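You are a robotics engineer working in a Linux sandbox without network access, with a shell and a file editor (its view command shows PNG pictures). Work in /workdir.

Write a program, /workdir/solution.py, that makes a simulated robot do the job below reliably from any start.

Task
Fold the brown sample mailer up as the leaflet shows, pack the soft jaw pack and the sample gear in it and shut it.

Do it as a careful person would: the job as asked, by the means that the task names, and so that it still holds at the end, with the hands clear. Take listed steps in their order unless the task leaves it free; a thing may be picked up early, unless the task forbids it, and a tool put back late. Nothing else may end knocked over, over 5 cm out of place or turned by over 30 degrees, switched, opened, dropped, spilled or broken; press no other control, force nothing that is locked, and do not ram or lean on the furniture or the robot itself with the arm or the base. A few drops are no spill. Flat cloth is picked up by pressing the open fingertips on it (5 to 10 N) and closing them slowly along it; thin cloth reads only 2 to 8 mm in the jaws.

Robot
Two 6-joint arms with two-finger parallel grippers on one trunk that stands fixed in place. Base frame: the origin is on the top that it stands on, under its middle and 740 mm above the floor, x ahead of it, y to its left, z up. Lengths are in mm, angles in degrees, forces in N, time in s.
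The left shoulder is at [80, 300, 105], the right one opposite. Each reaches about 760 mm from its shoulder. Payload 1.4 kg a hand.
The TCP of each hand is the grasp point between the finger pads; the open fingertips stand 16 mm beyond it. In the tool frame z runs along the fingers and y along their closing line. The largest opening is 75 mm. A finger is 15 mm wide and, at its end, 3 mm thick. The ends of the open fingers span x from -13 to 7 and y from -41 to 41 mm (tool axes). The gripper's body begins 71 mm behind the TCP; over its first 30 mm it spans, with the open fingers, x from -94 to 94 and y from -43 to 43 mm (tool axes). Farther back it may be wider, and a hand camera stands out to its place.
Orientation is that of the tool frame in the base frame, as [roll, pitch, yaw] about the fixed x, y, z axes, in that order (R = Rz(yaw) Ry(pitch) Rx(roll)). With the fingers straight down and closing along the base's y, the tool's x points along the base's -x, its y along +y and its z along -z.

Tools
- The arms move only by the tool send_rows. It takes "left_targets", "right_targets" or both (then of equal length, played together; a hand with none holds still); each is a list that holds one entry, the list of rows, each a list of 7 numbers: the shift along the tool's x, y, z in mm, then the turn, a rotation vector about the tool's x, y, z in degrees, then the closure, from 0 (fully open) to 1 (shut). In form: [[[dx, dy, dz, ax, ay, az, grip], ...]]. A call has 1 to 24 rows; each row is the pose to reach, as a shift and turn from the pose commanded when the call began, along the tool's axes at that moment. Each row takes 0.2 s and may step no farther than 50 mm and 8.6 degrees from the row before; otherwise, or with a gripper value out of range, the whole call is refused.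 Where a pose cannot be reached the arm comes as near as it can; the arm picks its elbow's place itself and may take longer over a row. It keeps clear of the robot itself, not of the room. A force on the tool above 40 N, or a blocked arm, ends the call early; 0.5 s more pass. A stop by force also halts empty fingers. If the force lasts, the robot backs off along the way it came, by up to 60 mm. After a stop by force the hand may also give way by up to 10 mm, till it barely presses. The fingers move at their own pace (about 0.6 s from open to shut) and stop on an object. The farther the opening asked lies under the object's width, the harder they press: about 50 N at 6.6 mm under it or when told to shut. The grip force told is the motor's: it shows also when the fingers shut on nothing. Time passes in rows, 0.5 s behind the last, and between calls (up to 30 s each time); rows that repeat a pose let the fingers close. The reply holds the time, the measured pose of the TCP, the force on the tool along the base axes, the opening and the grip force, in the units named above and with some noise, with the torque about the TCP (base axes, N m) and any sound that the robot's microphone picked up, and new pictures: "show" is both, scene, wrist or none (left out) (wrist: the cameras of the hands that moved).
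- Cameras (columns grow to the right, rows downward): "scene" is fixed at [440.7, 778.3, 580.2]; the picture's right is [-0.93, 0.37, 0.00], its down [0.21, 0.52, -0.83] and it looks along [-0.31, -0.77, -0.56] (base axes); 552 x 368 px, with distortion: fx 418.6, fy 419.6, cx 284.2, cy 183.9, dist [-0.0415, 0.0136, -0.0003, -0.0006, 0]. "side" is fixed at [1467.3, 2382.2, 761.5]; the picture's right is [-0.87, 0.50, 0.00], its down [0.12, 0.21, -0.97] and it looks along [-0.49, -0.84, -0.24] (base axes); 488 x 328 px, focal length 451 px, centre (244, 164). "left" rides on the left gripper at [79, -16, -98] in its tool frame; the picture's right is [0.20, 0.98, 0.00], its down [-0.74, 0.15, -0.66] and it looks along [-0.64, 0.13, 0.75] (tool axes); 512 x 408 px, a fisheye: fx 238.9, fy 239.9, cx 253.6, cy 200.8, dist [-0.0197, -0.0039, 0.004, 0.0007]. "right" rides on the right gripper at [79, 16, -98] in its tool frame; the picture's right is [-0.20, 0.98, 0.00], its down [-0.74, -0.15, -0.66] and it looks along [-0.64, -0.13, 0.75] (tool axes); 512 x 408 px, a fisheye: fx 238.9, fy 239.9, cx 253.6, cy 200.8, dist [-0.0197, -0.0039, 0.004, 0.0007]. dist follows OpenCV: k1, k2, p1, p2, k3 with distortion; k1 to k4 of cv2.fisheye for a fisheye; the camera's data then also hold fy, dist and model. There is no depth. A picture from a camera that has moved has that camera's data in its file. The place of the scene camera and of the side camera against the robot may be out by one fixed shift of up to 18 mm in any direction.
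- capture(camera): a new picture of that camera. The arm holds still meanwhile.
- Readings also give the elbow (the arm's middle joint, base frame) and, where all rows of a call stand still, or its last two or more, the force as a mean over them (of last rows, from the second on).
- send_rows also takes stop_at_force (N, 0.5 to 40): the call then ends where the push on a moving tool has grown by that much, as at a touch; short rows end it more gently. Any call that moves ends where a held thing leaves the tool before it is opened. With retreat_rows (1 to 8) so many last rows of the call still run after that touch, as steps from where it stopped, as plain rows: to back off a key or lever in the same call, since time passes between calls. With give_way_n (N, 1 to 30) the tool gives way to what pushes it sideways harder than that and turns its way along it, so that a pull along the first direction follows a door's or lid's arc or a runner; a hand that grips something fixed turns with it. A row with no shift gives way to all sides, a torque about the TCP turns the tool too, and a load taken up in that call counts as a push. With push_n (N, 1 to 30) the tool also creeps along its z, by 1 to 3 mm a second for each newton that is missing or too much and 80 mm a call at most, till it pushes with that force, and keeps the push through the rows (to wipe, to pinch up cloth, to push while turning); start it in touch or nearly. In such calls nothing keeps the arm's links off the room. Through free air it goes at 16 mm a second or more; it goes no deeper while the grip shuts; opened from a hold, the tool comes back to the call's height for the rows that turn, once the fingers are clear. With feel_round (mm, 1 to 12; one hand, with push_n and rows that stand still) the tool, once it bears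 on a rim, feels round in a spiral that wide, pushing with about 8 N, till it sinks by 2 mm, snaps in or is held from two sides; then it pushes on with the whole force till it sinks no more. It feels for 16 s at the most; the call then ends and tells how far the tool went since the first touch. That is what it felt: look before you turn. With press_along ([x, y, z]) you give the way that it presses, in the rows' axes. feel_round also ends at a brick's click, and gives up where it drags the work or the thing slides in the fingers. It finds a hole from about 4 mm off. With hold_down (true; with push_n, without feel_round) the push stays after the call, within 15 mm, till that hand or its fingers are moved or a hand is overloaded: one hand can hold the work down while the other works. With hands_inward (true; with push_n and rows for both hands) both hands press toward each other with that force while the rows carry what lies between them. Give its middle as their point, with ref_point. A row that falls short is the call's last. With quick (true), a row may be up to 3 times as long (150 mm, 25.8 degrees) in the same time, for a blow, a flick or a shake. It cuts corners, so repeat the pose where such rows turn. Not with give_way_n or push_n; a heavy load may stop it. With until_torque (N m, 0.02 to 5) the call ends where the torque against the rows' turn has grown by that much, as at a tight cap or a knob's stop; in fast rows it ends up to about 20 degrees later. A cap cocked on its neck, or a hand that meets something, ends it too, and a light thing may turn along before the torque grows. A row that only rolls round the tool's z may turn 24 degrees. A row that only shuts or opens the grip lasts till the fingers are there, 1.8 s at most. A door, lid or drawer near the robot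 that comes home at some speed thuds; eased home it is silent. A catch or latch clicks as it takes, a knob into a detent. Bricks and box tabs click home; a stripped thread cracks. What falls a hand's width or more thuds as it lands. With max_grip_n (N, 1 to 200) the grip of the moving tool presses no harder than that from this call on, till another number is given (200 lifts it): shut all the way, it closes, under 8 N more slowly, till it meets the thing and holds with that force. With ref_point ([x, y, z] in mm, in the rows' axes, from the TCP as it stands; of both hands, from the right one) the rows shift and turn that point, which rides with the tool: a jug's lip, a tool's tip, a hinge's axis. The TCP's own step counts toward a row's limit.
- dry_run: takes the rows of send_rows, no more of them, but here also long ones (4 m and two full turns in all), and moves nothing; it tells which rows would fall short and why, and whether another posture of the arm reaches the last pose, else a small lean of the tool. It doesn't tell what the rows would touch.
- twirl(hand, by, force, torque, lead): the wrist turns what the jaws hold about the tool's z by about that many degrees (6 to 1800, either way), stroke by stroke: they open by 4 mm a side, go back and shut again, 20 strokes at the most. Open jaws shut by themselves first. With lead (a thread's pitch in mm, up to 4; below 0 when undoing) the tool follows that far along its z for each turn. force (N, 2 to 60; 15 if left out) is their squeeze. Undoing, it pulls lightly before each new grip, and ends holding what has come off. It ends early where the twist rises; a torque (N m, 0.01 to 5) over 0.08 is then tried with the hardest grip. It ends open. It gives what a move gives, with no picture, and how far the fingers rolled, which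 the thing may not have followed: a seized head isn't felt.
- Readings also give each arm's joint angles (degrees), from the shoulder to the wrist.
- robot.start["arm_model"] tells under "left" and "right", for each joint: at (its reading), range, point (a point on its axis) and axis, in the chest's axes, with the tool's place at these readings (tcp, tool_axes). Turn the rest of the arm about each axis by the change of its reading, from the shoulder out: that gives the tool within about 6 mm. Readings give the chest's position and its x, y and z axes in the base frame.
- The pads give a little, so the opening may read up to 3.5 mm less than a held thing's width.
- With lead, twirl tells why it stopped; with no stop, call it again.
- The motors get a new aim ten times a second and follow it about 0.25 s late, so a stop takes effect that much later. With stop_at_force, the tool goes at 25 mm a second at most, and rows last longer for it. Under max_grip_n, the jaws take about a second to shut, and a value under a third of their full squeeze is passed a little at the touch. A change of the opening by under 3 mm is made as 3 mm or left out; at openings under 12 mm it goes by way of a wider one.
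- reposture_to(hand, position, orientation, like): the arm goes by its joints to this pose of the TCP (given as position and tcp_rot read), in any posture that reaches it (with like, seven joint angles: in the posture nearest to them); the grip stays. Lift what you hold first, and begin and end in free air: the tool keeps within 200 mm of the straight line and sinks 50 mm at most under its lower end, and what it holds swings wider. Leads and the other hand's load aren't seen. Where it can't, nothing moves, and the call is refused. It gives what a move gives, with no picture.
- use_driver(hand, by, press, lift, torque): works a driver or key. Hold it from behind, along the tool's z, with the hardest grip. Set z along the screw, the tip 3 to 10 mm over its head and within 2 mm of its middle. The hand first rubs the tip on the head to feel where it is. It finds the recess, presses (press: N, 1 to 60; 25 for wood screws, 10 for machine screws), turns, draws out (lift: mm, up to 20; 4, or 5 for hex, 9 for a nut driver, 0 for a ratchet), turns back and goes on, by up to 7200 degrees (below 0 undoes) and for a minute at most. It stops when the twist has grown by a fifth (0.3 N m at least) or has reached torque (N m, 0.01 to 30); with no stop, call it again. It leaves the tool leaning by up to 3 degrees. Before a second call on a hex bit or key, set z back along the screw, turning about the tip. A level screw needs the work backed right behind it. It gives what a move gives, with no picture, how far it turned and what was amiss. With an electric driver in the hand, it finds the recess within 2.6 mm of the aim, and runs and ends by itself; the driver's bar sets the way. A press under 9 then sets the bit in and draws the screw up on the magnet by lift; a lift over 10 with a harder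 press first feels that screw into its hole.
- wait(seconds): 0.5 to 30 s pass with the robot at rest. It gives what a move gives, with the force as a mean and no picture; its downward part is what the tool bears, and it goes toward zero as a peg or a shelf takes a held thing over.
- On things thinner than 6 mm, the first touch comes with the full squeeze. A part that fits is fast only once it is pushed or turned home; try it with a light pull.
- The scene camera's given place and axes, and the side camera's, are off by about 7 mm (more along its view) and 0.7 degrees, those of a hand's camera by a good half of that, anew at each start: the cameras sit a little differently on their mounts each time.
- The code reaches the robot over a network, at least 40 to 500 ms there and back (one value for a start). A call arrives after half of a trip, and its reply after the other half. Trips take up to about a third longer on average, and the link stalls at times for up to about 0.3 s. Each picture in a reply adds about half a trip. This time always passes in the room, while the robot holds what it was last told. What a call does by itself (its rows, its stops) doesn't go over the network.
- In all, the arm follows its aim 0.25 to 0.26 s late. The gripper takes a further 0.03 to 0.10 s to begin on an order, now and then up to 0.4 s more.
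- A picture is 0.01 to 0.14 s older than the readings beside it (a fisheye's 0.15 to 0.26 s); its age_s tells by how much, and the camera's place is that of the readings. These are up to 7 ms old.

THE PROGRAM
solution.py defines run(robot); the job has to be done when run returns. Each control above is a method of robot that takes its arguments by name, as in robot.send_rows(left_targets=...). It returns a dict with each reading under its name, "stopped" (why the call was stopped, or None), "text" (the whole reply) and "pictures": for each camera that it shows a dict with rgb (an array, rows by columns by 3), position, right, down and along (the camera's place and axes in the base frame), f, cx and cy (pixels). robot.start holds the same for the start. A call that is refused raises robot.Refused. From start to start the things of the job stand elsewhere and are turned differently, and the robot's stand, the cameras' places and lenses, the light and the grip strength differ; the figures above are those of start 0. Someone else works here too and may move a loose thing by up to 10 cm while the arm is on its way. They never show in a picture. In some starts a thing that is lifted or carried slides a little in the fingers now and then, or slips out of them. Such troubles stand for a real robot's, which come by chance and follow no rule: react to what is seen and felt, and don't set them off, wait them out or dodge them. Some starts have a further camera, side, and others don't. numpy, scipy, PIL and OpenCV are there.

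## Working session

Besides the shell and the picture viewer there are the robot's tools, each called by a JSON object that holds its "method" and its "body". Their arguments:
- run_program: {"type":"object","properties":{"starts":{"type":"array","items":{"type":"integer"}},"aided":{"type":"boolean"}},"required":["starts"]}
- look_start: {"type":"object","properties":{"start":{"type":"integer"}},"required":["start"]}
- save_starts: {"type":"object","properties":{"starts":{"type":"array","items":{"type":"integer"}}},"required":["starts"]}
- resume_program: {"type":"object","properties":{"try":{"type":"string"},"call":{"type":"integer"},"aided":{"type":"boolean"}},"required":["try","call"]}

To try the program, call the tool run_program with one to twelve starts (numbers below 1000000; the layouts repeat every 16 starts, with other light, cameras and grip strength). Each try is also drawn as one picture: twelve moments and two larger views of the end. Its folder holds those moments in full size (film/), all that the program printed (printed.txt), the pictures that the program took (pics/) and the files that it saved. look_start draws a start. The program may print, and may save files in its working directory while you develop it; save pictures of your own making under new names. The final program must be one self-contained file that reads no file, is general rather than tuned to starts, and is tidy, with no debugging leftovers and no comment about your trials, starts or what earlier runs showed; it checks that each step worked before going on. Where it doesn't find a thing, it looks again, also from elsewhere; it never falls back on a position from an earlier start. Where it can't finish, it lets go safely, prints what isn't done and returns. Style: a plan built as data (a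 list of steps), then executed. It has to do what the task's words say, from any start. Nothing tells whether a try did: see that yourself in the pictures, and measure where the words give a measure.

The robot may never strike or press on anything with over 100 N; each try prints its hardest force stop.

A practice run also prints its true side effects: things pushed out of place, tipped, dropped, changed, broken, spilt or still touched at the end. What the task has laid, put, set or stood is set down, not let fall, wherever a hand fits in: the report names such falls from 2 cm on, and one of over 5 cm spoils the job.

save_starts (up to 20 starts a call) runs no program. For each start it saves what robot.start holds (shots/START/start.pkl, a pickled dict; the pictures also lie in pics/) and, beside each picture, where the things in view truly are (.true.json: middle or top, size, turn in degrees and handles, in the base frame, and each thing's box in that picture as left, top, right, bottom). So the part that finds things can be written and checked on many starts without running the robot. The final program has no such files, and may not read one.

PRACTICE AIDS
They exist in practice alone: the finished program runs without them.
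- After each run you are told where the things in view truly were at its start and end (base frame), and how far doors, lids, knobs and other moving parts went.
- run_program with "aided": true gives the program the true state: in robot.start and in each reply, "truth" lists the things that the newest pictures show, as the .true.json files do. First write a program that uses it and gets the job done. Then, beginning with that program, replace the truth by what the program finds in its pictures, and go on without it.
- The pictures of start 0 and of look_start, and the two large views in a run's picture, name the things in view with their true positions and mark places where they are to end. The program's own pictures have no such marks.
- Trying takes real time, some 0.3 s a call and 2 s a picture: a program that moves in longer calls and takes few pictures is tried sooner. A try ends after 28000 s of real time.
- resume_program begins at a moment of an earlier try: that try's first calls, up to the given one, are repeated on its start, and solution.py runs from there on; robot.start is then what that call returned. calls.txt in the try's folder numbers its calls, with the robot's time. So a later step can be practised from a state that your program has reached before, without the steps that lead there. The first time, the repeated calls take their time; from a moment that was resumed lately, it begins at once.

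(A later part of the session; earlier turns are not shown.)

```bash
cd /workdir && cat v2/kin.py v2/cam.py v2/model.py
```

```text
"""Folds the brown sample mailer, packs the soft jaw pack and the sample gear in it, and shuts it.

Lengths are in mm, angles in degrees, forces in N. The mailer's frame lies in the middle of its base, with x towards the front wall.
The hands' cameras follow the card's edges, which also tells how far the arms are from where they read.
"""
import re
from collections import namedtuple

import cv2
import numpy as np
from numpy.linalg import inv, norm
from scipy.spatial import cKDTree
from scipy.spatial.transform import Rotation

# ---------------------------------------------------------------- Poses and the arms' kinematics

SIDES = ("left", "right")
OTHER = {"left": "right", "right": "left"}
SIGN = {"left": 1, "right": -1}
X, Y, Z = np.eye(3)
LO = np.array([-148, -88, 2, -88, 2, -118.0])
HI = np.array([173, 118, 175, 88, 178, 118.0])


def rot(axis, deg):
    K, a = np.cross(np.eye(3), axis), np.radians(deg)[..., None, None]
    return np.eye(3) + np.sin(a) * K + (1 - np.cos(a)) * (K @ K)


def pose(R=np.eye(3), p=(0, 0, 0)):
    T = np.zeros(R.shape[:-2] + (4, 4))
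    T[..., :3, :3], T[..., :3, 3], T[..., 3, 3] = R, p, 1
    return T


def place_at(x, y, yaw):
    return pose(rot(Z, yaw), (x, y, 0))


def moved(T, p):
    return np.asarray(p, float) @ T[:3, :3].T + T[:3, 3]


def nudge(T, x):
    """T shifted by x[:3] and turned by x[3:] in its own axes."""
    return T @ pose(Rotation.from_rotvec(np.radians(x[3:6])).as_matrix(), x[:3])


def difference(A, B):
    """The nudge that takes A to B."""
    D = inv(A) @ B
    return np.r_[D[:3, 3], np.degrees(Rotation.from_matrix(D[:3, :3]).as_rotvec())]


def between(A, B, t):
    return nudge(A, difference(A, B) * t)


def apart(A, B):
    """The distance and the angle between two poses."""
    return norm(difference(A, B).reshape(2, 3), axis=1)


def wrapped(deg):
    return (deg + 180) % 360 - 180


def links(side, q):
    """The frames of upper arm, forearm, wrist, the wrist's centre and tool; q may be a stack of joint angles."""
    g, q = SIGN[side], np.asarray(q).T
    frames = [pose(rot(Z, -g * q[0]), (60, 300 * g, 105)) @ pose(rot(Y, q[1]), (20, 0, 0))]
    for step in (pose(rot(Y, q[2]), (0, 0, 264)), pose(rot(Y, q[3]), (-60, 0, 245)), pose(rot(X, g * (90 - q[4])), (0, 0, 74)),
                 pose(rot(Z, -g * q[5])) @ pose(p=(44, 0, 166.3))):
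        frames.append(frames[-1] @ step)
    return frames


def fk(side, q):
    return links(side, q)[-1]


def ik(side, T):
    """The joint angles for a pose of the tool; NaN if it is too far away."""
    g = SIGN[side]
    W = moved(T, (-44, 0, -166.3)) - (60, 300 * g, 105)
    yaw = np.degrees(np.arctan2(W[1], W[0]))
    R = rot(Z, -yaw) @ T[:3, :3]
    pitch, swing = np.degrees(np.arctan2(R[0, 2], R[2, 2])) % 360, -np.degrees(np.arcsin(R[1, 2]))
    R = (rot(Y, pitch) @ rot(X, swing)).T @ R
    r, _, h = (np.hypot(W[0], W[1]) - 20, 0, W[2]) - rot(Y, pitch) @ (0, 0, 74)
    a, b = 264.0, np.hypot(245, 60)
    cosine = (r * r + h * h - a * a - b * b) / (2 * a * b)
    bend = np.arccos(cosine) if abs(cosine) <= 1 else np.nan
    shoulder = np.degrees(np.arctan2(r, h) - np.arctan2(b * np.sin(bend), a + b * np.cos(bend)))
    elbow = np.degrees(bend + np.arctan2(60, 245))
    return np.array([-g * yaw, shoulder, elbow, pitch - shoulder - elbow, 90 - g * swing, -g * np.degrees(np.arctan2(R[1, 0], R[0, 0]))])


TIP = pose(p=(1.5, 0, 16))


def jacobian(side, q):
    """Shift (mm) and turn (rad) of the point between the fingertips per radian of each joint."""
    g, (*frames, tool) = SIGN[side], links(side, q)
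    axes = [-g * Z, *(F[:3, 1] for F in frames[:3]), -g * frames[3][:3, 0], -g * frames[3][:3, 2]]
    points = [(60, 300 * g, 0), *(F[:3, 3] for F in frames), frames[3][:3, 3]]
    return np.c_[np.cross(axes, (tool @ TIP)[:3, 3] - np.array(points)), axes].T


def hand(p, yaw, ahead=0.0, aside=0.0):
    """Fingertips at p, the camera looking along yaw; the fingers lean ahead, then to their left."""
    return pose(rot(Z, yaw) @ rot(X, aside) @ rot(Y, 180 - ahead), p)
# ---------------------------------------------------------------- Cameras


class Cam:
    """A picture with its lens and its place (T: camera frame in the base frame)."""

    def __init__(self, pic):
        self.rgb = np.asarray(pic["rgb"])
        R = np.c_[pic["right"], pic["down"], pic["along"]]
        u, _, vt = np.linalg.svd(R)
        self.T = pose(u @ vt, pic["position"])
        self.f = np.array([pic["f"], pic.get("fy", pic["f"])], float)
        self.c = np.array([pic["cx"], pic["cy"]], float)
        self.k = np.zeros(5)
        k = np.asarray(pic.get("dist", []), float)
        self.k[:len(k)] = k
        self.fisheye = pic.get("model") == "fisheye"
        self.h, self.w = self.rgb.shape[:2]

    def pixel(self, P):
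        """Pixels of points given in the camera's frame."""
        k = self.k
        if self.fisheye:
            r = np.maximum(np.hypot(P[..., 0], P[..., 1]), 1e-9)
            t = np.arctan2(r, P[..., 2])
            t2 = np.minimum(t * t, 2.5)
            xy = P[..., :2] * (t * (1 + t2 * (k[0] + t2 * (k[1] + t2 * (k[2] + t2 * k[3])))) / r)[..., None]
        else:
            z = np.maximum(P[..., 2], 1e-3)
            x, y = P[..., 0] / z, P[..., 1] / z
            r2 = np.minimum(x * x + y * y, 2.0)
            g = 1 + r2 * (k[0] + r2 * (k[1] + r2 * k[4]))
            xy = np.stack([x * g + 2 * k[2] * x * y + k[3] * (r2 + 2 * x * x), y * g + k[2] * (r2 + 2 * y * y) + 2 * k[3] * x * y], -1)
        return xy * self.f + self.c

    def project(self, P, T=None):
        T = self.T if T is None else T
        return self.pixel((np.asarray(P, float) - T[:3, 3]) @ T[:3, :3])

    def ray(self, uv):
        """Unit rays in the camera's frame."""
        want = (np.asarray(uv, float) - self.c) / self.f
        xy = want.copy()
        for _ in range(8):
            if self.fisheye:
                t = np.maximum(norm(xy, axis=-1, keepdims=True), 1e-9)
                P = np.concatenate([xy * np.sin(t) / t, np.cos(t)], -1)
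            else:
                P = np.concatenate([xy, np.ones_like(xy[..., :1])], -1)
            xy = xy + want - (self.pixel(P) - self.c) / self.f
        return P / norm(P, axis=-1, keepdims=True)

    def on_level(self, uv, z, T=None):
        T = self.T if T is None else T
        d = self.ray(uv) @ T[:3, :3].T
        return T[:3, 3] + d * ((z - T[2, 3]) / d[..., 2:])
# ---------------------------------------------------------------- The mailer

CARD = 3.0


def build_panels():
    """name: (parent, a point of the crease, the way out from it, outline on the flat blank)."""
    def whole(half):
        return half + [(x, -y) for x, y in reversed(half)]

    panels = {
        "base": (None, (0, 0), (1, 0), [(57, -98.3), (57, 98.3), (-57, 98.3), (-57, -98.3)]),
        "front": ("base", (57, 0), (1, 0), whole([(57, 95), (118, 95)])),
        "back": ("base", (-57, 0), (-1, 0), whole([(-57, 95), (-118.5, 95)])),
        "lid": ("back", (-118.5, 0), (-1, 0), whole([(-118.5, 87), (-228, 87)])),
        "tuck": ("lid", (-228, 0), (-1, 0), whole([(-228, 82.7), (-261.7, 82.5), (-271.5, 79.8), (-280.2, 70.9), (-283, 61)])),
    }
    ear = [(60.4, 95), (60.8, 145.8), (62, 147.7), (99.9, 147.7), (114.1, 122.7), (115.8, 95)]
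    wing = [(-120.9, 87), (-123.6, 101), (-133.6, 115.1), (-150.9, 129.4), (-167.1, 139.2), (-203.1, 139.2), (-221.8, 87)]
    for side, s in SIGN.items():
        def put(name, parent, y, outline):
            panels[f"{side} {name}"] = (parent, (0, s * y), (0, s), [(a, s * b) for a, b in outline])

        put("outer", "base", 98.3, [(57.6, 98.3), (58, 159.5), (-58, 159.5), (-57.6, 98.3)])
        put("top", f"{side} outer", 159.5, [(54, 159.5), (54, 166.3), (-54, 166.3), (-54, 159.5)])
        put("inner", f"{side} top", 166.3, [(54, 166.3), (51.1, 225.7), (-51.1, 225.7), (-54, 166.3)])
        put("front ear", "front", 95, ear)
        put("back ear", "back", 95, [(-a, b) for a, b in ear])
        put("wing", "lid", 87, wing)
    return {k: (p, np.array([*h, CARD / 2]), np.array([*u, 0.0]), np.array(o, float)) for k, (p, h, u, o) in panels.items()}


PANELS = build_panels()
NAMES = list(PANELS)


def borne_by(name):
    """The numbers of a panel and of all that hang on it."""
    return [NAMES.index(name)] + [i for n in NAMES if PANELS[n][0] == name for i in borne_by(n)]


def folded(angles):
    """For each panel, what takes its points on the flat blank to their place in the mailer's frame."""
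    out = {}
    for name, (parent, hinge, way, _) in PANELS.items():
        if parent is None:
            out[name] = np.eye(4)
        elif not angles.get(name):
            out[name] = out[parent]
        else:
            R = rot(np.cross(way, Z), angles[name])
            out[name] = out[parent] @ pose(R, hinge - R @ hinge)
    return out


def depth_inside(outline, xy):
    """How far points lie inside a convex outline (below 0 outside)."""
    d = np.roll(outline, -1, 0) - outline
    n = np.c_[-d[:, 1], d[:, 0]] / norm(d, axis=1)[:, None]
    n *= np.sign(((outline.mean(0) - outline) * n).sum(1))[:, None]
    return (xy @ n.T - (outline * n).sum(1)).min(-1)


def build_edges(step=4.0):
    """Points along the blank's edges and creases: their panel, the panel that the crease folds (0 for none), place, outward normal."""
    rows = []

    def add(panel, fold, a, b, inner):
        length = norm(b - a)
        n = np.array([b[1] - a[1], a[0] - b[0]]) / length
        n *= np.sign((a - inner) @ n)
        for t in np.arange(2.5, length - 2, step * (2 if fold else 1)):
            rows.append((panel, fold, *(a + (b - a) * t / length), *n))

    for i, (parent, _, _, outline) in list(enumerate(PANELS.values()))[1:]:
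        for a, b in zip(outline, outline[1:]):
            add(i, 0, a, b, outline.mean(0))
        add(i, i, outline[-1], outline[0], outline.mean(0))
        add(NAMES.index(parent), i, outline[0], outline[-1], PANELS[parent][3].mean(0))
    for corner in ((1, 1), (1, -1), (-1, 1), (-1, -1)):
        slot = np.array([(18, 89.6), (18, 94.3), (42, 94.3), (42, 89.6), (18, 89.6)]) * corner
        for a, b in zip(slot, slot[1:]):
            add(0, 0, a, b, a + b - slot[:4].mean(0))
    rows = np.array(rows)
    panel, fold, xy, normal = rows[:, 0].astype(int), rows[:, 1].astype(int), rows[:, 2:4], rows[:, 4:]
    joined = np.any([depth_inside(p[3], xy + 0.8 * normal) > 0 for p in PANELS.values()], 0) & (panel > 0)
    notch = (xy[:, 0] > 110) & (abs(xy[:, 1]) < 12)
    tab = (abs(xy[:, 1]) > 225) & (abs(abs(xy[:, 0]) - 30) < 12)
    keep = (fold > 0) | ~(joined | notch | tab)
    return panel[keep], fold[keep], np.c_[xy, 0 * fold][keep], np.c_[normal, 0 * fold][keep]


EDGE_PANEL, EDGE_FOLD, EDGE_PLACE, EDGE_NORMAL = build_edges()
```

```bash
cd /workdir && cat v2/track.py v2/things.py v2/belief.py
```

```text
# ---------------------------------------------------------------- Finding the card in pictures


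class View(Cam):
    """A picture made ready for finding the card's edges in it."""

    def __init__(self, pic):
        super().__init__(pic)
        rgb = cv2.GaussianBlur(self.rgb.astype(np.float32), (0, 0), 0.7)
        rgb *= 210 / np.percentile(rgb.max(2), 90)
        r, g, b = self.logs = np.log(rgb + 15).transpose(2, 0, 1)
        self.tones = np.dstack([(r + g + b) / 3, 2.5 * (r - g), 1.5 * (g - b)])
        self.brown = np.clip((cv2.GaussianBlur(r - g, (0, 0), 1) - 0.02) / 0.1, 0, 1)
        dark = cv2.morphologyEx(((rgb.max(2) < 88) & (self.brown < 0.7)).astype(np.uint8), cv2.MORPH_OPEN, np.ones((5, 5), np.uint8))
        self.blind = cv2.dilate(dark, np.ones((7, 7), np.uint8)).astype(np.float32)

    def hide(self, points, T):
        """Marks what lies behind a convex body as not to be seen."""
        hull = cv2.convexHull(self.project(points, T).round().astype(np.int32))
        cv2.fillConvexPoly(self.blind, hull, 1)
        cv2.polylines(self.blind, [hull], True, 1, 5)


def placed(frames, panel, P):
    F = np.array([frames[n] for n in NAMES])[panel]
    return np.einsum("nij,nj->ni", F[:, :3, :3], P) + F[:, :3, 3]


def visible_edges(angles, eye, panels):
    """The edges of these panels that the eye sees: their numbers, their places on the flat blank, and whether other card lies behind them."""
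    frames = folded(angles)
    eyes = np.array([moved(inv(frames[n]), eye) for n in NAMES])
    to_eye = eyes[EDGE_PANEL] - EDGE_PLACE
    bend = np.array([angles.get(n, 0) for n in NAMES])[EDGE_FOLD]
    face = np.where(to_eye[:, 2] > CARD / 2, 1, -1)
    face = np.where((EDGE_FOLD == 0) & ((to_eye * EDGE_NORMAL).sum(1) > 0), -face, face)
    flat = EDGE_PLACE + CARD / 2 * ((1 + face)[:, None] * Z - (face * np.tan(np.radians(np.clip(bend, -120, 120)) / 2))[:, None] * EDGE_NORMAL)
    P, hidden, backed = placed(frames, EDGE_PANEL, flat), False, False
    for i, (name, e) in enumerate(zip(NAMES, eyes)):
        p = moved(inv(frames[name]), P)
        share = (e[2] - CARD / 2) / np.where(abs(e[2] - p[:, 2]) < 1e-6, 1e-6, e[2] - p[:, 2])
        depth = np.where((share > 0) & (EDGE_PANEL != i), depth_inside(PANELS[name][3], e[:2] + share[:, None] * (p[:, :2] - e[:2])), -99)
        hidden |= (depth > np.where(abs(p[:, 2] - CARD / 2) < 2, 1, -1.5)) & (share < 1)
        backed |= (depth > 1) & (share > 1)
    seen = np.nonzero(~hidden & np.isin(EDGE_PANEL, panels) & ((EDGE_FOLD == 0) | (abs(bend) > 30) & (abs(bend) < 120)))[0]
    return seen, flat[seen], backed[seen]


def match_edges(view, T, angles, panels, reach):
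    """Seeks each visible edge across its course; T is the camera in the mailer's frame."""
    frames = folded(angles)
    edge, flat, backed = visible_edges(angles, T[:3, 3], panels)
    panel, N = EDGE_PANEL[edge], EDGE_NORMAL[edge]
    uv, along, out = (view.project(placed(frames, panel, flat + d), T) for d in (0, np.cross(N, Z), N))
    along = (along - uv) / np.maximum(norm(along - uv, axis=1, keepdims=True), 1e-6)
    n = along[:, ::-1] * (1, -1)
    out = ((out - uv) * n).sum(1)
    n *= np.where(out < 0, -1, 1)[:, None]
    steps = np.arange(-reach - 2, reach + 2.01, 0.5)
    line = uv[:, None] + n[:, None] * steps[:, None]
    tones = sum(remapped(view.tones, line + k * along[:, None]) for k in (-1.5, 0, 1.5)) / 3
    slope = norm(tones[:, :-4] - tones[:, 4:], axis=2)
    brown = remapped(view.brown, line)
    brown = np.pad(brown, ((0, 0), (2, 2)), "edge")
    either = (EDGE_FOLD[edge] > 0) | (abs(out) < 0.15)
    slope *= np.where(either[:, None], np.maximum(brown[:, :-8], brown[:, 8:]), brown[:, :-8]) > 0.5
    slope[remapped(view.blind, line, 1)[:, 2:-2] > 0.01] = 0
    peak = np.where((slope[:, 1:-1] >= slope[:, :-2]) & (slope[:, 1:-1] >= slope[:, 2:]) & (slope[:, :-2] * slope[:, 2:] > 0), slope[:, 1:-1], 0)
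    j = (np.minimum(peak, 0.2 + 0.2 * peak) * (1 - 0.4 * (steps[3:-3] / reach) ** 2)).argmax(1)
    a, b, c = (slope[np.arange(len(j)), j + k] for k in range(3))
    offset = steps[3:-3][j] + 0.25 * np.clip((a - c) / np.minimum(a - 2 * b + c, -1e-6), -2, 2)
    seen = remapped(view.blind, uv[:, None], 1)[:, 0] < 0.01
    found = seen & (peak.max(1) > 0.07)
    return dict(edge=edge, panel=panel, flat=flat, backed=backed, seen=seen, found=found, at=uv + n * offset[:, None], normal=n, offset=offset, uv=uv, strength=b)


def remapped(image, uv, outside=0.0):
    if not len(uv):
        return np.zeros(uv.shape[:2] + image.shape[2:])
    return cv2.remap(image, uv.astype(np.float32), None, cv2.INTER_LINEAR, borderValue=outside)


def scan_fold(view, T, angles, name, doubt):
    """The angle of a fold that the picture bears out best, or None if it bears out none."""
    tries, merits = angles[name] + np.arange(-3 * doubt, 3 * doubt + 1, 2.0), []
    for angle in tries:
        m = match_edges(view, T, {**angles, name: angle}, borne_by(name), 2.5)
        support = m["found"] * np.minimum(m["strength"] / 0.2, 1) * np.exp(-(m["offset"] / 1.8) ** 2)
        merits.append((support - 0.25)[m["seen"] & (EDGE_FOLD[m["edge"]] != NAMES.index(name))].sum())
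    merits = np.array(merits) - 0.3 * ((tries - angles[name]) / doubt) ** 2
    best = merits.argmax()
    rival = merits[abs(tries - tries[best]) > 9].max()
    return tries[best] if merits[best] > max(7, 1.25 * rival) else None


def seek_card(views, angles, about, mm, deg):
    """The place of the mailer, within so many mm and degrees, where its outline parts brown from other colours best."""
    frames = folded(angles)
    for step in (18, 6):
        grid = np.stack(np.meshgrid(*[np.arange(-r, r + 1, d) for r, d in ((mm, step), (mm, step), (deg, step / 3))]), -1).reshape(-1, 3) + about
        turn, merit = np.exp(1j * np.radians(grid[:, 2:])), 0
        for view in views:
            edge, flat, backed = visible_edges(angles, moved(inv(place_at(*about)), view.T[:3, 3]), range(1, len(NAMES)))
            pick = np.nonzero(~backed)[0][::4]
            brown = view.brown - 0.5
            brown[view.blind > 0] = 0
            for side in (1, -1):
                P = placed(frames, EDGE_PANEL[edge[pick]], flat[pick] - side * 0.7 * step * EDGE_NORMAL[edge[pick]])
                xy = (P[:, 0] + 1j * P[:, 1]) * turn + grid[:, :1] + 1j * grid[:, 1:2]
                uv = view.project(np.dstack([xy.real, xy.imag, 0 * xy.real + P[:, 2]]))
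                merit = merit + side * remapped(brown, uv).sum(1)
        about, mm, deg = grid[merit.argmax()], step, step / 2
    return about


def fit_card(view, state, panels, cov, reaches):
    """Fits what state(x) gives, the camera in the mailer's frame and the folds, to the picture's edges."""
    x, prior = np.zeros(len(cov)), inv(cov)
    for reach in reaches:
        m = match_edges(view, *state(x), panels, reach)
        ok = m["found"]

        def miss(x):
            T, angles = state(x)
            return ((view.project(placed(folded(angles), m["panel"][ok], m["flat"][ok]), T) - m["at"][ok]) * m["normal"][ok]).sum(1)

        soft, r = reach / 5, miss(x)
        J = np.array([(miss(x + 0.01 * e) - r) / 0.01 for e in np.eye(len(x))]).T
        for _ in range(5):
            w = np.minimum(m["strength"][ok] / 0.25, 1) / (1 + (r / soft) ** 2) / (3 * soft) ** 2
            H = J.T @ (J * w[:, None]) + prior
            x = x - np.linalg.solve(H, J.T @ (w * r) + prior @ x)
            r = miss(x)
    m = match_edges(view, *state(x), panels, 3)
    good = m["found"] & (abs(m["offset"]) < 1.3)
    return dict(x=x, cov=inv(H), good=good, seen=m["seen"], score=good.sum() / max(m["seen"].sum(), 1), match=m)


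def find_fingertips(view, mount, width):
    """Pixels of the two open fingertips; mount is the camera in the tool's frame."""
    grey = view.rgb.astype(np.float32).max(2)
    found = []
    for s in (1, -1):
        tip, root = view.project([(6, s * (width / 2 + 1.2), 15.5), (6, s * (width / 2 + 3), 0)], mount)
        way = (tip - root) / norm(tip - root)
        grid = np.stack(np.meshgrid(np.arange(-32, 32, 0.25), np.arange(-45, 28, 0.25)), -1)
        uv = tip + grid[..., :1] * (way[1], -way[0]) + grid[..., 1:] * way
        patch = remapped(grey, uv)
        level = (np.percentile(patch[:40], 12) + np.median(patch[-120:])) / 2
        count, labels, stats, _ = cv2.connectedComponentsWithStats((patch < level).astype(np.uint8))
        if count < 2:
            return None
        finger = labels == 1 + stats[1:, cv2.CC_STAT_AREA].argmax()
        last = np.nonzero(finger.any(1))[0].max()
        if not finger[0].any() or not 40 < last < len(patch) - 8:
            return None
        middle = int(round(np.nonzero(finger[last - 10:last + 1])[1].mean()))
        found.append(uv[last, middle])
    return np.array(found)
# ---------------------------------------------------------------- Finding the things to pack

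# size: length, width (across the grip) and height. turns: the yaws of the hand, against the thing's own, that can grip it.
Thing = namedtuple("Thing", "name size outline turns colour")
PACK = Thing("soft jaw pack", (85, 45, 20), ((42.5, 22.5), (-42.5, 22.5), (-42.5, -22.5), (42.5, -22.5)), (0, 180),
             lambda r, g, b: (b - g > 0.15) & (b - r > 0.3))
GEAR = Thing("sample gear", (52, 52, 18), tuple((25 * np.cos(a), 25 * np.sin(a)) for a in np.arange(16) * np.pi / 8), range(0, 360, 20),
             lambda r, g, b: (g - b > 0.45) & (r - g > 0.05) | (abs(r - g - 0.05) < 0.07) & (g > 5.42))


def find_thing(view, thing, about, reach, floor=0.0):
    """Where the thing's shape covers its colour best, within reach of a point: how well (0 to 1), and its place."""
    mask = cv2.morphologyEx(thing.colour(*view.logs).astype(np.uint8), cv2.MORPH_CLOSE, np.ones((7, 7), np.uint8))
    corners = np.array([(x, y, floor + z) for x, y in thing.outline for z in (0, thing.size[2])])
    clear = (view.blind == 0) | (mask > 0)

    def shape(place, scale=1.0):
        image = np.zeros_like(mask)
        uv = view.project(moved(place_at(*place), corners * (scale, scale, 1)))
        cv2.fillConvexPoly(image, cv2.convexHull(np.clip(8 * uv, -8000, 12000).astype(np.int32)), 1, shift=3)
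        return image > 0

    def merit(place):
        inside = shape(place)
        both, size = np.count_nonzero(inside & blob), np.count_nonzero(inside)
        return both / (max(np.count_nonzero(inside & clear), 0.8 * size, 150) + np.count_nonzero(blob) - both)

    grid = np.stack(np.meshgrid(*[np.arange(c - reach, c + reach, 3.0) for c in about[:2]]), -1)
    plan = remapped(mask.astype(np.float32), view.project(np.dstack([grid, np.full(grid.shape[:2], floor + 0.7 * thing.size[2])])))
    peaks = cv2.GaussianBlur(plan, (0, 0), 4) - cv2.GaussianBlur(plan, (0, 0), 12)
    found = [(0, None)]
    while peaks.max() > 0.25 and len(found) < 5:
        centre = grid.reshape(-1, 2)[peaks.argmax()]
        peaks[norm(grid - centre, axis=2) < 45] = 0
        blob = (mask > 0) & np.any([shape((*centre, yaw), 1.6) for yaw in range(0, 180, 30)], 0)
        place = max((np.r_[centre, yaw] for yaw in range(0, 180, 20)), key=merit)
        for step in (8, 8, 4, 4, 2, 2, 1, 1):
            for axis in np.eye(3):
                place = max((place + k * step * axis for k in (0, 1, -1)), key=merit)
        around = shape(place, 1.6) & ~shape(place) & clear
        on_table = around.any() and np.mean((view.brown + mask)[around] == 0) > 0.45
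        found.append((merit(place) * (floor > 0 or on_table and not shape(place)[[0, -1]].any()), place))
    return max(found, key=lambda pair: pair[0])


def litter(view, spots, radius, besides):
    """The share of the table round each spot that isn't bare; what lies at the points besides doesn't count."""
    disc = np.array([(x, y) for x in range(-radius, radius + 1, 4) for y in range(-radius, radius + 1, 4) if np.hypot(x, y) <= radius])
    xy = spots[:, None] + disc
    tones = remapped(view.tones, view.project(np.dstack([xy, 0 * xy[..., 0]])))
    odd = (abs(tones - np.median(tones, (0, 1))) > (0.45, 0.25, 0.25)).any(2)
    return (odd & (norm(xy[:, :, None] - besides, axis=3).min(2) > 20)).mean(1)
# ---------------------------------------------------------------- What is known of the arms and the mailer

FOLDS = NAMES[1:]


def slopes(f, x, h=0.01):
    y = f(x)
    return np.array([(f(x + h * e) - y) / h for e in np.eye(len(x))]).T


class Belief:
    """A Kalman filter over each arm's hidden errors, the mailer's place and the angles of its folds."""

    JOINTS = {"left": slice(0, 6), "right": slice(18, 24)}
    STAND = {"left": slice(6, 12), "right": slice(24, 30)}
    MOUNT = {"left": slice(12, 18), "right": slice(30, 36)}
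    PLACE, ANGLES = slice(36, 39), slice(39, None)

    def __init__(self, mounts):
        arm = [1, 0.5, 0.7, 2.5, 1.5, 1.7, 3, 3, 2, 0.2, 0.4, 0.5, 4, 4, 6, 0.4, 0.4, 0.4]
        self.P = np.diag(np.r_[arm, arm, 10, 10, 3, np.full(len(FOLDS), 0.2)] ** 2)
        self.x = np.zeros(len(self.P))
        for s in SIDES:
            self.x[self.STAND[s]] = (0, 0, -1.5, 0, -0.7, 0)
        self.mounts = mounts

    def mailer(self, x=None):
        return place_at(*(self.x if x is None else x)[self.PLACE])

    def place(self):
        return self.x[self.PLACE].copy()

    def angles(self):
        return dict(zip(FOLDS, self.x[self.ANGLES]))

    def unsure(self):
        """The folds that have yet to be sought in a picture, with their doubts."""
        return {name: doubt for name, doubt in zip(FOLDS, np.sqrt(self.P.diagonal()[self.ANGLES])) if doubt > 5}

    def tool(self, s, q, x=None):
        """Where the tool truly is when the joints read q."""
        x = self.x if x is None else x
        return nudge(np.eye(4), x[self.STAND[s]]) @ fk(s, q + x[self.JOINTS[s]])

    def joints(self, s, T):
        """What the joints read when the tool truly is at T."""
        return ik(s, inv(nudge(np.eye(4), self.x[self.STAND[s]])) @ T) - self.x[self.JOINTS[s]]

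    def mount(self, s, x=None):
        return nudge(self.mounts[s], (self.x if x is None else x)[self.MOUNT[s]])

    def eye(self, s, q, x=None):
        """The hand's camera in the mailer's frame."""
        return inv(self.mailer(x)) @ self.tool(s, q, x) @ self.mount(s, x)

    def measure(self, f, value, doubt):
        H = slopes(f, self.x)
        K = self.P @ H.T @ inv(H @ self.P @ H.T + np.diag(np.full(len(H), doubt) ** 2))
        self.x = self.x + K @ (value - f(self.x))
        self.P = self.P - K @ H @ self.P

    def see_fingertips(self, view, width):
        """Takes in where a picture shows the open fingertips."""
        tips, pixels = [(6, k * (width / 2 + 1.2), 15.5) for k in (1, -1)], find_fingertips(view, self.mount(view.side), width)
        if pixels is not None:
            self.measure(lambda x: view.project(tips, self.mount(view.side, x)).ravel(), pixels.ravel(), 0.4)

    def shake(self, mm, deg):
        """The mailer may have slid."""
        self.P[self.PLACE, self.PLACE] += np.diag([mm, mm, deg]) ** 2

    def loosen(self, names, deg):
        """These folds may have changed."""
        for name in names:
            i = self.ANGLES.start + FOLDS.index(name)
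            self.P[i, i] = max(self.P[i, i], deg ** 2)

    def assume(self, i, value, doubt):
        self.x[i], self.P[i], self.P[:, i] = value, 0, 0
        self.P[i, i] = doubt ** 2

    def put(self, place, mm, deg):
        for k, doubt in enumerate((mm, mm, deg)):
            self.assume(self.PLACE.start + k, place[k], doubt)

    def expect(self, name, angle, doubt):
        self.assume(self.ANGLES.start + FOLDS.index(name), angle, doubt)

    def fit(self, view):
        """Fits a picture of the mailer; accept() takes the result in."""
        s, q = view.side, view.joints
        T, angles = self.eye(s, q), self.x[self.ANGLES]
        H = slopes(lambda x: np.r_[difference(T, self.eye(s, q, x)), x[self.ANGLES]], self.x)
        S = H @ self.P @ H.T + np.diag(np.r_[[0.6] * 3, [0.25] * 3, [0.3] * len(FOLDS)] ** 2)
        spread = 1.5 * np.sqrt(np.trace(S[:3, :3])) + 4 * np.sqrt(np.trace(S[3:6, 3:6]))
        reaches = [r for r in (20, 12) if r < 2.5 * spread] + [7, 4, 2.5]

        def state(d):
            return nudge(T, d), dict(zip(FOLDS, angles + d[6:]))

        panels = set(range(len(NAMES))).difference(*map(borne_by, self.unsure()))
        fit = fit_card(view, state, list(panels), S, reaches)
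        K = self.P @ H.T @ inv(S)
        return dict(fit, state=state(fit["x"]), mean=self.x + K @ fit["x"], spread=self.P - K @ (S - fit["cov"]) @ K.T)

    def accept(self, fit):
        self.x, self.P = fit["mean"], fit["spread"]
```

```bash
cd /workdir && cat v2/room.py v2/rig.py v2/touch.py v2/dbg.py
```

```text
# ---------------------------------------------------------------- Room to move


class Trouble(Exception):
    """A step has gone wrong; it may be tried again."""


def rod(a, b, radius):
    """Balls (x, y, z, radius) that stand for a rod."""
    count = int(norm(np.subtract(b, a)) / max(1.4 * radius, 9)) + 2
    return np.c_[np.linspace(a, b, count), np.full(count, radius)]


# Sections of a finger: z, how far its sloping edge stands out, half its thickness.
FINGER_SECTIONS = [(15, 5, 1.5), (4, 14, 2.5), (-7, 23, 4), (-20, 35, 6), (-35, 55, 9), (-51, 92, 11)]
FINGER_CORNERS = np.array([(x, y, z) for z, back, r in FINGER_SECTIONS for x in (-back, 7) for y in (0, 2 * r)])
FINGER_BALLS = np.vstack([rod((r - back, r, z), (7 - r, r, z), r) for z, back, r in FINGER_SECTIONS])
HAND_BALLS = np.vstack([rod((-81, y, -74), (-6, y, -74), 14) for y in (-32, 0, 32)] + [rod((10, 0, -118), (60, 0, -110), 12), rod((84, -16, -108), (84, 16, -108), 17)])
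LINK_BALLS = [(4, rod((-44, 0, -105), (-44, 0, -190), 31)), (2, rod((-30, 0, 74), (-80, 0, 74), 36)), (2, rod((0, -12, 0), (0, 12, 0), 36)),
              (1, rod((-60, 0, 40), (-60, 0, 245), 30)), (0, rod((0, 0, 0), (0, 0, 264), 36))]
FIXED_BALLS = np.vstack([rod((0, 0, 25), (0, 0, 50), 47), rod((0, 0, 90), (0, 0, 520), 22)] + [rod((60, y, 20), (60, y, 100), 48) for y in (300, -300)])


def arm_balls(side, q, width):
    """For a stack of joint angles: the balls of fingers, hand, wrist (three parts), forearm and upper arm."""
    frames = links(side, q)
    finger = FINGER_BALLS + np.multiply.outer(width * np.ones(len(q)), (0, 0.5, 0, 0))[:, None]
    parts = [(4, np.concatenate([finger, finger * (1, -1, 1, 1)], 1)), (4, HAND_BALLS)] + LINK_BALLS
    out = []
    for link, balls in parts:
        balls = balls + np.zeros((len(q), 1, 1))
        balls[..., :3] = balls[..., :3] @ frames[link][:, :3, :3].transpose(0, 2, 1) + frames[link][:, None, :3, 3]
        out.append(balls)
    return out


def ball_gaps(a, b):
    """How far each of the balls a is from the nearest of the balls b."""
    square = (a[..., :3] ** 2).sum(-1)[..., None] + (b[..., :3] ** 2).sum(-1)[..., None, :] - 2 * a[..., :3] @ b[..., :3].swapaxes(-1, -2)
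    return (np.sqrt(abs(square)) - b[..., None, :, 3]).min(-1) - a[..., 3]


class Room:
    """What one arm has to keep clear of: the table with the things at its sides, the robot, these balls and the standing card."""

    def __init__(self, side, balls, mailer=np.eye(4), angles=()):
        self.side, self.balls = side, np.vstack([FIXED_BALLS, *balls])
        self.panels = [(inv(mailer @ F), PANELS[name][3]) for name, F in folded(dict(angles)).items() if abs(F - np.eye(4)).max() > 3]

    def gaps(self, q, width):
        """The gap round each ball of the arm, the fingers' first, for a stack of joint angles."""
        *parts, upper = arm_balls(self.side, q, width)
        balls = np.concatenate(parts, 1)
        P = balls[..., :3]
        gap = np.minimum(P[..., 2] - np.where(abs(P[..., 1]) > 350, 40, CARD), np.where(abs(P[..., 1]) < 300, P[..., 0] + 50, 999))
        for frame, outline in self.panels:
            p = moved(frame, P)
            gap = np.minimum(gap, np.hypot(p[..., 2] - CARD / 2, np.minimum(depth_inside(outline, p[..., :2]), 0)) - CARD / 2)
        gap = np.minimum(gap - balls[..., 3], ball_gaps(balls, self.balls))
        own = ball_gaps(np.concatenate(parts[:2], 1), np.concatenate([parts[-1], upper], 1))
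        gap[:, :own.shape[1]] = np.minimum(gap[:, :own.shape[1]], own + 10)
        return gap

    def ease(self, q, width):
        """How far these joint angles keep from the joints' limits, and all but the fingers from what is in the room."""
        limits = np.minimum(q - LO - (0, 50, 20, 0, 15, 0), HI - q - (0, 0, 20, 0, 15, 0)).min()
        return -999 if np.isnan(q).any() else min(limits, self.gaps(q, width)[:, 2 * len(FINGER_BALLS):].min())

    def route(self, qa, qb, widths):
        """Joint angles and openings along a clear way from qa to qb: straight, or bent at three knots by a random search."""
        times, rng = np.array([0, 0.2, 0.5, 0.8, 1]), np.random.default_rng(0)
        straight = qa + np.outer(times, qb - qa)

        def rate(knots):
            lengths = norm(np.diff(knots, axis=0) * (6, 6, 6, 4, 3.5, 2), axis=1) + 1
            t = np.interp(np.linspace(0, lengths.sum(), int(lengths.sum() / 14) + 3), np.r_[0, lengths.cumsum()], times)
            q, width = np.array([np.interp(t, times, joint) for joint in knots.T]).T, np.interp(t, (0, 1), widths)
            gap = self.gaps(q, width)
            least = gap.min(1)
            wanted = np.minimum(18, np.minimum(least[0] + 0.1 * np.arange(len(t)) ** 2, least[-1] + 0.1 * np.arange(len(t))[::-1] ** 2))
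            return (np.maximum(24 - gap, 0) ** 3).sum() / 400 + lengths.sum(), (least - wanted).min(), q, width

        best, centre = rate(straight), straight
        for turn in range(30):
            if best[1] > -1 - turn / 3:
                return best[2:]
            spread = 16 * 0.85 ** (turn % 10)
            tries = centre + np.pad(spread * (rng.normal(size=(16, 1, 6)) + rng.normal(size=(16, 3, 6))) * 0.7, ((0, 0), (1, 1), (0, 0)))
            tries[:, 1:-1] = np.clip(tries[:, 1:-1], LO + 7, HI - 7)
            rated = sorted(((rate(knots), knots) for knots in [centre, *tries]), key=lambda pair: pair[0][0])
            centre = np.average([knots for _, knots in rated[:3]], 0, (4, 2, 1))
            best = max([best, rated[0][0]], key=lambda result: result[1])
        raise Trouble(f"no clear way for the {self.side} hand")
# ---------------------------------------------------------------- Moving and looking

STIFFNESS = np.array([80, 80, 80, 10, 10, 10.0])
FRICTION = np.array([0.2, 0.4, 0.4, 0.3, 0.3, 0.35])
LONGEST_LEAD = 92
GOOD_FIT = 0.5

# In the mailer's frame: the pose of the point between the fingertips, the opening, and the force and the torque (N m) to press with.
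Aim = namedtuple("Aim", "T width load", defaults=[np.zeros((2, 3))])


def pressing(aim, force, at=None):
    """The aim with a further force, which acts at a point or else between the fingertips."""
    lever = np.zeros(3) if at is None else np.asarray(at) - aim.T[:3, 3]
    return aim._replace(load=aim.load + [force, np.cross(lever, force) / 1000])


def shifted(aim, by):
    return aim._replace(T=pose(p=by) @ aim.T)


def raised(aim, by):
    return shifted(aim, (0, 0, by))


def backed(aim, by):
    """The aim drawn back along the fingers."""
    return Aim(aim.T @ pose(p=(0, 0, -by)), aim.width)


def mirrored(aim, g):
    """The aim for the mailer's left side (g = 1), or its mirror image for the right side (g = -1)."""
    S = np.diag([1, g, 1, 1.0])
    return Aim(S @ aim.T @ S, aim.width, aim.load * [(1, g, 1), (g, 1, g)])


class Rig:
    """Moves the fingertips to true places in the mailer's frame, and keeps the belief up to date."""

    def __init__(self, robot):
        self.robot, self.last, self.clicks, self.attempt = robot, dict(robot.start), 0, 0
        self.things, self.held, self.inside = {}, {}, {}
        self.belief = Belief({s: inv(self.reading(s)) @ Cam(robot.start["pictures"][s]).T for s in SIDES})
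        self.width = {s: self.opening(s) for s in SIDES}
        self.sent, self.goal, self.load, self.drag = {}, {}, {}, {}
        self.settle()

    def call(self, name, **args):
        try:
            reply = getattr(self.robot, name)(**args)
        except self.robot.Refused as refusal:
            raise Trouble(f"{name} was refused: {refusal}")
        self.last.update(reply)
        self.clicks += sum(line.count("click") for line in reply["text"].split("\n") if line.startswith("heard"))
        return reply

    def reading(self, s):
        return pose(Rotation.from_euler("xyz", self.last[s + "_tcp_rot"], degrees=True).as_matrix(), self.last[s + "_position"])

    def joints(self, s):
        return ik(s, self.reading(s))

    def opening(self, s):
        return self.last[s + "_gripper_width"]

    def tips(self, s):
        """Where the point between the fingertips is now, in the mailer's frame."""
        return inv(self.belief.mailer()) @ self.belief.tool(s, self.joints(s)) @ TIP

    def aim(self, s):
        """The aim that the hand was last sent to."""
        M = self.belief.mailer()
        return Aim(inv(M) @ self.belief.tool(s, self.goal[s]) @ TIP, self.width[s], self.load[s] @ M[:3, :3])

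    def on_table(self, T, width):
        """The aim for a pose that is given in the robot's frame."""
        return Aim(inv(self.belief.mailer()) @ T, width)

    def settle(self):
        """Makes the poses that the arms are in their commanded poses."""
        for s in SIDES:
            self.sent[s], self.goal[s], self.load[s], self.drag[s] = self.reading(s), self.joints(s), np.zeros((2, 3)), np.zeros(6)
            self.call("reposture_to", hand=s, position=list(self.last[s + "_position"]), orientation=list(self.last[s + "_tcp_rot"]))

    def tool(self, T):
        return self.belief.mailer() @ T @ inv(TIP)

    def solve(self, s, T):
        q = self.belief.joints(s, self.tool(T))
        if not ((LO < q) & (q < HI)).all():
            raise Trouble(f"the {s} hand cannot reach {self.tool(T)[:3, 3].round()}")
        return q

    def ease(self, s, aims, card=False):
        """How easily a hand reaches these aims; with card, the standing card counts too."""
        room = Room(s, [], self.belief.mailer(), self.belief.angles() if card else {})
        return room.ease(np.array([ik(s, self.tool(aim.T)) for aim in aims]), aims[0].width)

    def travel(self, s, aim, **options):
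        """Goes to an aim through free air."""
        M, other = self.belief.mailer(), OTHER[s]
        balls = [part[0] for part in arm_balls(other, [ik(other, self.tool(self.tips(other)))], self.opening(other))]
        balls += [(x, y, 0, thing.size[0] / 2 + 4) for thing, (x, y, _) in self.things.items()]
        self.solve(s, aim.T)
        q, widths = Room(s, balls, M, self.belief.angles()).route(ik(s, self.tool(self.aim(s).T)), ik(s, self.tool(aim.T)), (self.width[s], aim.width))
        way = [Aim(inv(M) @ T @ TIP, width) for T, width in zip(fk(s, q), widths)]
        self.move({s: way[:0:-2][::-1] + [aim]}, 48, 12, **options)

    def move(self, paths, mm=25, deg=6, **options):
        """Plays a list of aims for each hand, in step with each other, at so many mm and degrees a row."""
        rows, here = {s: [] for s in paths}, {s: self.aim(s) for s in paths}
        try:
            for k in range(max(map(len, paths.values()))):
                there = {s: path[min(k, len(path) - 1)] for s, path in paths.items()}
                count = int(np.ceil(max(max(*apart(here[s].T, there[s].T) / (mm, deg), norm(here[s].load - there[s].load) / 5, 0.5) for s in paths)))
                for s, (a, b) in ((s, (here[s], there[s])) for s in paths):
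                    for t in np.arange(1, count + 1) / count:
                        load = (a.load + (b.load - a.load) * t) @ self.belief.mailer()[:3, :3].T
                        rows[s].append((self.command(s, self.solve(s, between(a.T, b.T, t)), load), b.width))
                here = there
            self.send(rows, **options)
        except Trouble:
            self.settle()
            raise

    def command(self, s, q, load):
        """The pose to command so that the soft joints come to q while the fingertips press with that load."""
        self.drag[s] = np.clip(self.drag[s] + (q - self.goal[s]) / 0.5, -1, 1)
        self.goal[s], self.load[s] = q, load
        J = jacobian(s, q)
        lead = J.T @ np.r_[load[0] / 1000, load[1]] / STIFFNESS
        lead /= max(1, norm(J[:3] @ lead) / LONGEST_LEAD)
        return fk(s, np.clip(q + np.degrees(lead) + FRICTION * self.drag[s], LO + 0.5, HI - 0.5))

    def send(self, rows, **options):
        """Sends poses with openings, cut into steps and calls that the robot takes."""
        steps, before = {s: [] for s in rows}, dict(self.sent)
        for row in zip(*rows.values()):
            count = 1 + int(max(max(apart(before[s], T) / (48, 8.4)) for s, (T, _) in zip(rows, row)))
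            for s, (T, width) in zip(rows, row):
                steps[s] += [(between(before[s], T, t), width) for t in np.arange(1, count + 1) / count]
                before[s] = T
        total = len(steps[next(iter(steps))])
        for k in range(0, total, 24):
            targets = {}
            for s, part in steps.items():
                targets[s + "_targets"] = [[[*difference(self.sent[s], T).tolist(), float(np.clip(1 - width / 75, 0, 1))] for T, width in part[k:k + 24]]]
                self.sent[s], self.width[s] = part[k:k + 24][-1]
            reply = self.call("send_rows", **targets, **options)
            let_slip = re.match(r"stopped in row (\d+).*left the tool", reply["stopped"] or "")
            if let_slip and not self.held:
                rest = {s: steps.get(s, [(self.sent[s], self.width[s])] * total)[min(k + int(let_slip[1]), total) - 1:] for s in SIDES}
                self.sent = {s: self.reading(s) for s in SIDES}
                return self.send(rest)
            if reply["stopped"] or "out of reach" in reply["text"]:
                raise Trouble(reply["stopped"] or "a pose was out of reach")

    def wait(self, seconds):
        self.call("wait", seconds=seconds)

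    def picture(self, s):
        """A picture from a hand's camera, with the joints' readings and the camera's true pose."""
        view = View(self.call("capture", camera=s)["pictures"][s])
        view.side, view.joints = s, self.joints(s)
        view.T = self.belief.mailer() @ self.belief.eye(s, view.joints)
        for g in (1, -1):
            view.hide((FINGER_CORNERS + (0, self.opening(s) / 2, 0)) * (1, g, 1), self.belief.mount(s))
        return view

    def look(self, s):
        return self.study(self.picture(s))

    def study(self, view):
        """Takes in what a picture shows of the mailer, with the folds that are yet to be sought; False if it doesn't fit."""
        belief = self.belief
        fit = belief.fit(view)
        if fit["score"] < GOOD_FIT:
            return False
        (eye, angles), sought = fit["state"], belief.unsure()
        for name, doubt in sought.items():
            angle = None if PANELS[name][0] in belief.unsure() else scan_fold(view, eye, angles, name, doubt)
            if angle is not None:
                angles[name] = angle
                belief.expect(name, angle, 2)
        belief.accept(fit if sought == belief.unsure() else belief.fit(view))
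        return True

    def seek(self, views, mm, deg):
        """Finds the mailer anew, within so many mm and degrees of where it was."""
        before = self.belief.x.copy(), self.belief.P.copy()
        self.belief.put(seek_card(views, self.belief.angles(), self.belief.place(), mm, deg), 12, 4)
        if any([self.study(view) for view in views]):
            return True
        self.belief.x, self.belief.P = before
        return False
# ---------------------------------------------------------------- Bearing on flaps

CREASE = 1.05e-3 * np.pi / 180
FINGERS = np.array([(x, g * np.interp(h, [0, 16, 36, 56], [2.5, 6, 12, 21]), -h) for h in range(0, 52, 2) for g in (1, 0, -1)
                    for x in np.linspace(-5.5 - np.interp(h, [0, 16, 36, 56], [0, 13, 31, 58]), 5.5, 8)])


def touch(angles, name, point, turn, rest=None, gap=0.0):
    """The aim at which the shut fingers bear on a flap's outer face near a point of it; given its angle at rest, they press to hold it there."""
    _, hinge, way, outline = PANELS[name]
    F = folded(angles)[name]
    T = hand(moved(F, (*point, 0)), *turn)
    P = moved(inv(F) @ T, FINGERS)
    P = P[depth_inside(outline, P[:, :2]) > -0.5]
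    deepest = P[P[:, 2].argmax()]
    aim = shifted(Aim(T, 0), -F[:3, 2] * (deepest[2] + gap))
    if rest is None:
        return aim
    bend, lever = angles[name] - rest, (deepest - hinge) @ way / 1000
    torque = CREASE * norm(outline[0] - outline[-1]) * min(bend, 0.42 * bend + 7)
    return pressing(aim, F[:3, 2] * torque * lever / (lever ** 2 + 0.006 ** 2), moved(F, (*deepest[:2], 0)))
import pickle, copy, glob, time, os, sys
np.set_printoptions(precision=1, suppress=True, linewidth=200)
LOG, MARKS, TRUE, SWAP = [], {}, {}, {"left": "right", "right": "left"}
VERBOSE = os.path.exists("/workdir/verbose")


def my_name(n):
    n = n.replace("brown sample mailer", "").strip()
    if not n: return "M"
    w = [SWAP.get(x, x) for x in n.split() if x != "wall"]
    if "wing" in w: w = [x for x in w if x != "lid"]
    if "tuck" in w: w = ["tuck"]
    return " ".join(w)


def short(n):
    return n if " " not in n else "".join(w[0] for w in n.split())


Plain = Rig


class Rig(Plain):
    n, tag, t0 = 0, "", time.time()

    def __init__(self, robot):
        self.fresh, self.notes = {}, []
        if os.path.exists("/workdir/resume.txt"):
            run, name = open("/workdir/resume.txt").read().split()
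            state, belief, last = pickle.load(open(glob.glob(f"/workdir/runs/{run}_*/marks.pkl")[0], "rb"))[name]
            self.__dict__.update(state); self.robot, self.last = robot, last
            self.things, self.inside = ({globals()[k]: v for k, v in d.items()} for d in (self.things, self.inside))
            self.belief = Belief.__new__(Belief); self.belief.__dict__.update(belief)
        else:
            Plain.__init__(self, robot)

    def call(self, name, **args):
        self.n += 1
        reply = Plain.call(self, name, **args)
        t = reply.get("truth") or []
        if isinstance(t, dict): t = t.get("things", t)
        if reply.get("pictures"):
            self.fresh = {my_name(x["name"]): x for x in t}; TRUE.update(self.fresh)
        for l in reply["text"].split("\n"):
            if any(w in l for w in ("stopped", "heard", "out of reach")): self.note(f"{self.n}!{l[:70]}")
        d = {k: v for k, v in reply.items() if k not in ("arm_model", "pictures", "truth")}
        LOG.append(dict(n=self.n, tag=self.tag, name=name, d=d, x=self.belief.x.copy(), P=self.belief.P.copy() if reply.get("pictures") else None, mounts=self.belief.mounts,
                        pics={s: {k: v for k, v in p.items() if k != "rgb"} for s, p in (reply.get("pictures") or {}).items()}, fresh=self.fresh if reply.get("pictures") else {},
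                        goal=dict(self.goal), width=dict(self.width), load=dict(self.load), clock=time.time()))
        return reply

    def note(self, text):
        self.notes.append(text)

    def study(self, view):
        fit = self.belief.fit; seen = []
        self.belief.fit = lambda v: seen.append(fit(v)) or seen[-1]
        try: ok = Plain.study(self, view)
        finally: del self.belief.fit
        f = seen[-1]; LOG[-1].setdefault("fits", []).append((view.side, f["score"], int(f["seen"].sum()), self.belief.x.copy()))
        if not ok or f["score"] < 0.6: self.note(f"{self.n}{view.side[0]}:{f['score']:.2f}/{f['seen'].sum()}")
        return ok

    def spy(self, s, tag=""):
        """a picture only for the log (does not count as a look)"""
        self.picture(s); told = self.__dict__.setdefault("told", {}); o = []
        for n in FOLDS:
            if n in self.fresh and abs(self.fresh[n]["now"] - told.get(n, 0)) >= 2:
                told[n] = self.fresh[n]["now"]; o.append(f"{short(n)}={told[n]:.0f}")
        T = self.tips(s)[:3, 3]; v = lambda a: ",".join(f"{x:.0f}" for x in a)
        self.note(f"\n   {self.n} {tag} {s[0]}({v(T)}) e({v(T - self.aim(s).T[:3, 3])}) w{self.opening(s)} " + " ".join(o))

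    def status(self):
        o, A, U = [], self.belief.angles(), self.belief.unsure(); told = self.__dict__.setdefault("told", {})
        if "M" in TRUE:
            e = self.belief.place() - (*TRUE["M"]["centre"][:2], TRUE["M"]["yaw"] - 90); e[2] = (e[2] + 90) % 180 - 90
            if abs(e).max() > 8 or abs(e[2]) > 2.5 or TRUE["M"]["tilt"]: o.append(f"Merr{e} tilt{TRUE['M']['tilt']}")
        for n in FOLDS:
            v = TRUE[n]["now"] if n in TRUE else A[n]
            wrong = abs(v - A[n]) > 4 or n in U
            if abs(v - told.get(n, 0)) >= 3 or wrong != told.get(n + "?", False):
                told[n], told[n + "?"] = v, wrong; o.append(f"{short(n)}={v:.0f}" + (f"[{A[n]:.0f}{'?' * (n in U)}]" if wrong else ""))
        o += self.notes; self.notes = []
        return " ".join(o)

    def mark(self, name):
        state = {k: v for k, v in self.__dict__.items() if k not in ("robot", "belief", "last")}
        for key in ("things", "inside"): state[key] = {"PACK" if t is PACK else "GEAR": v for t, v in state[key].items()}
        MARKS[str(name)] = copy.deepcopy((state, self.belief.__dict__, {k: v for k, v in self.last.items() if k != "pictures"}))

    def save(self):
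        pickle.dump(LOG, open("log.pkl", "wb")); pickle.dump(MARKS, open("marks.pkl", "wb"))
        print(f"real {time.time() - Rig.t0:.0f}s cpu {time.process_time():.0f}s")
```

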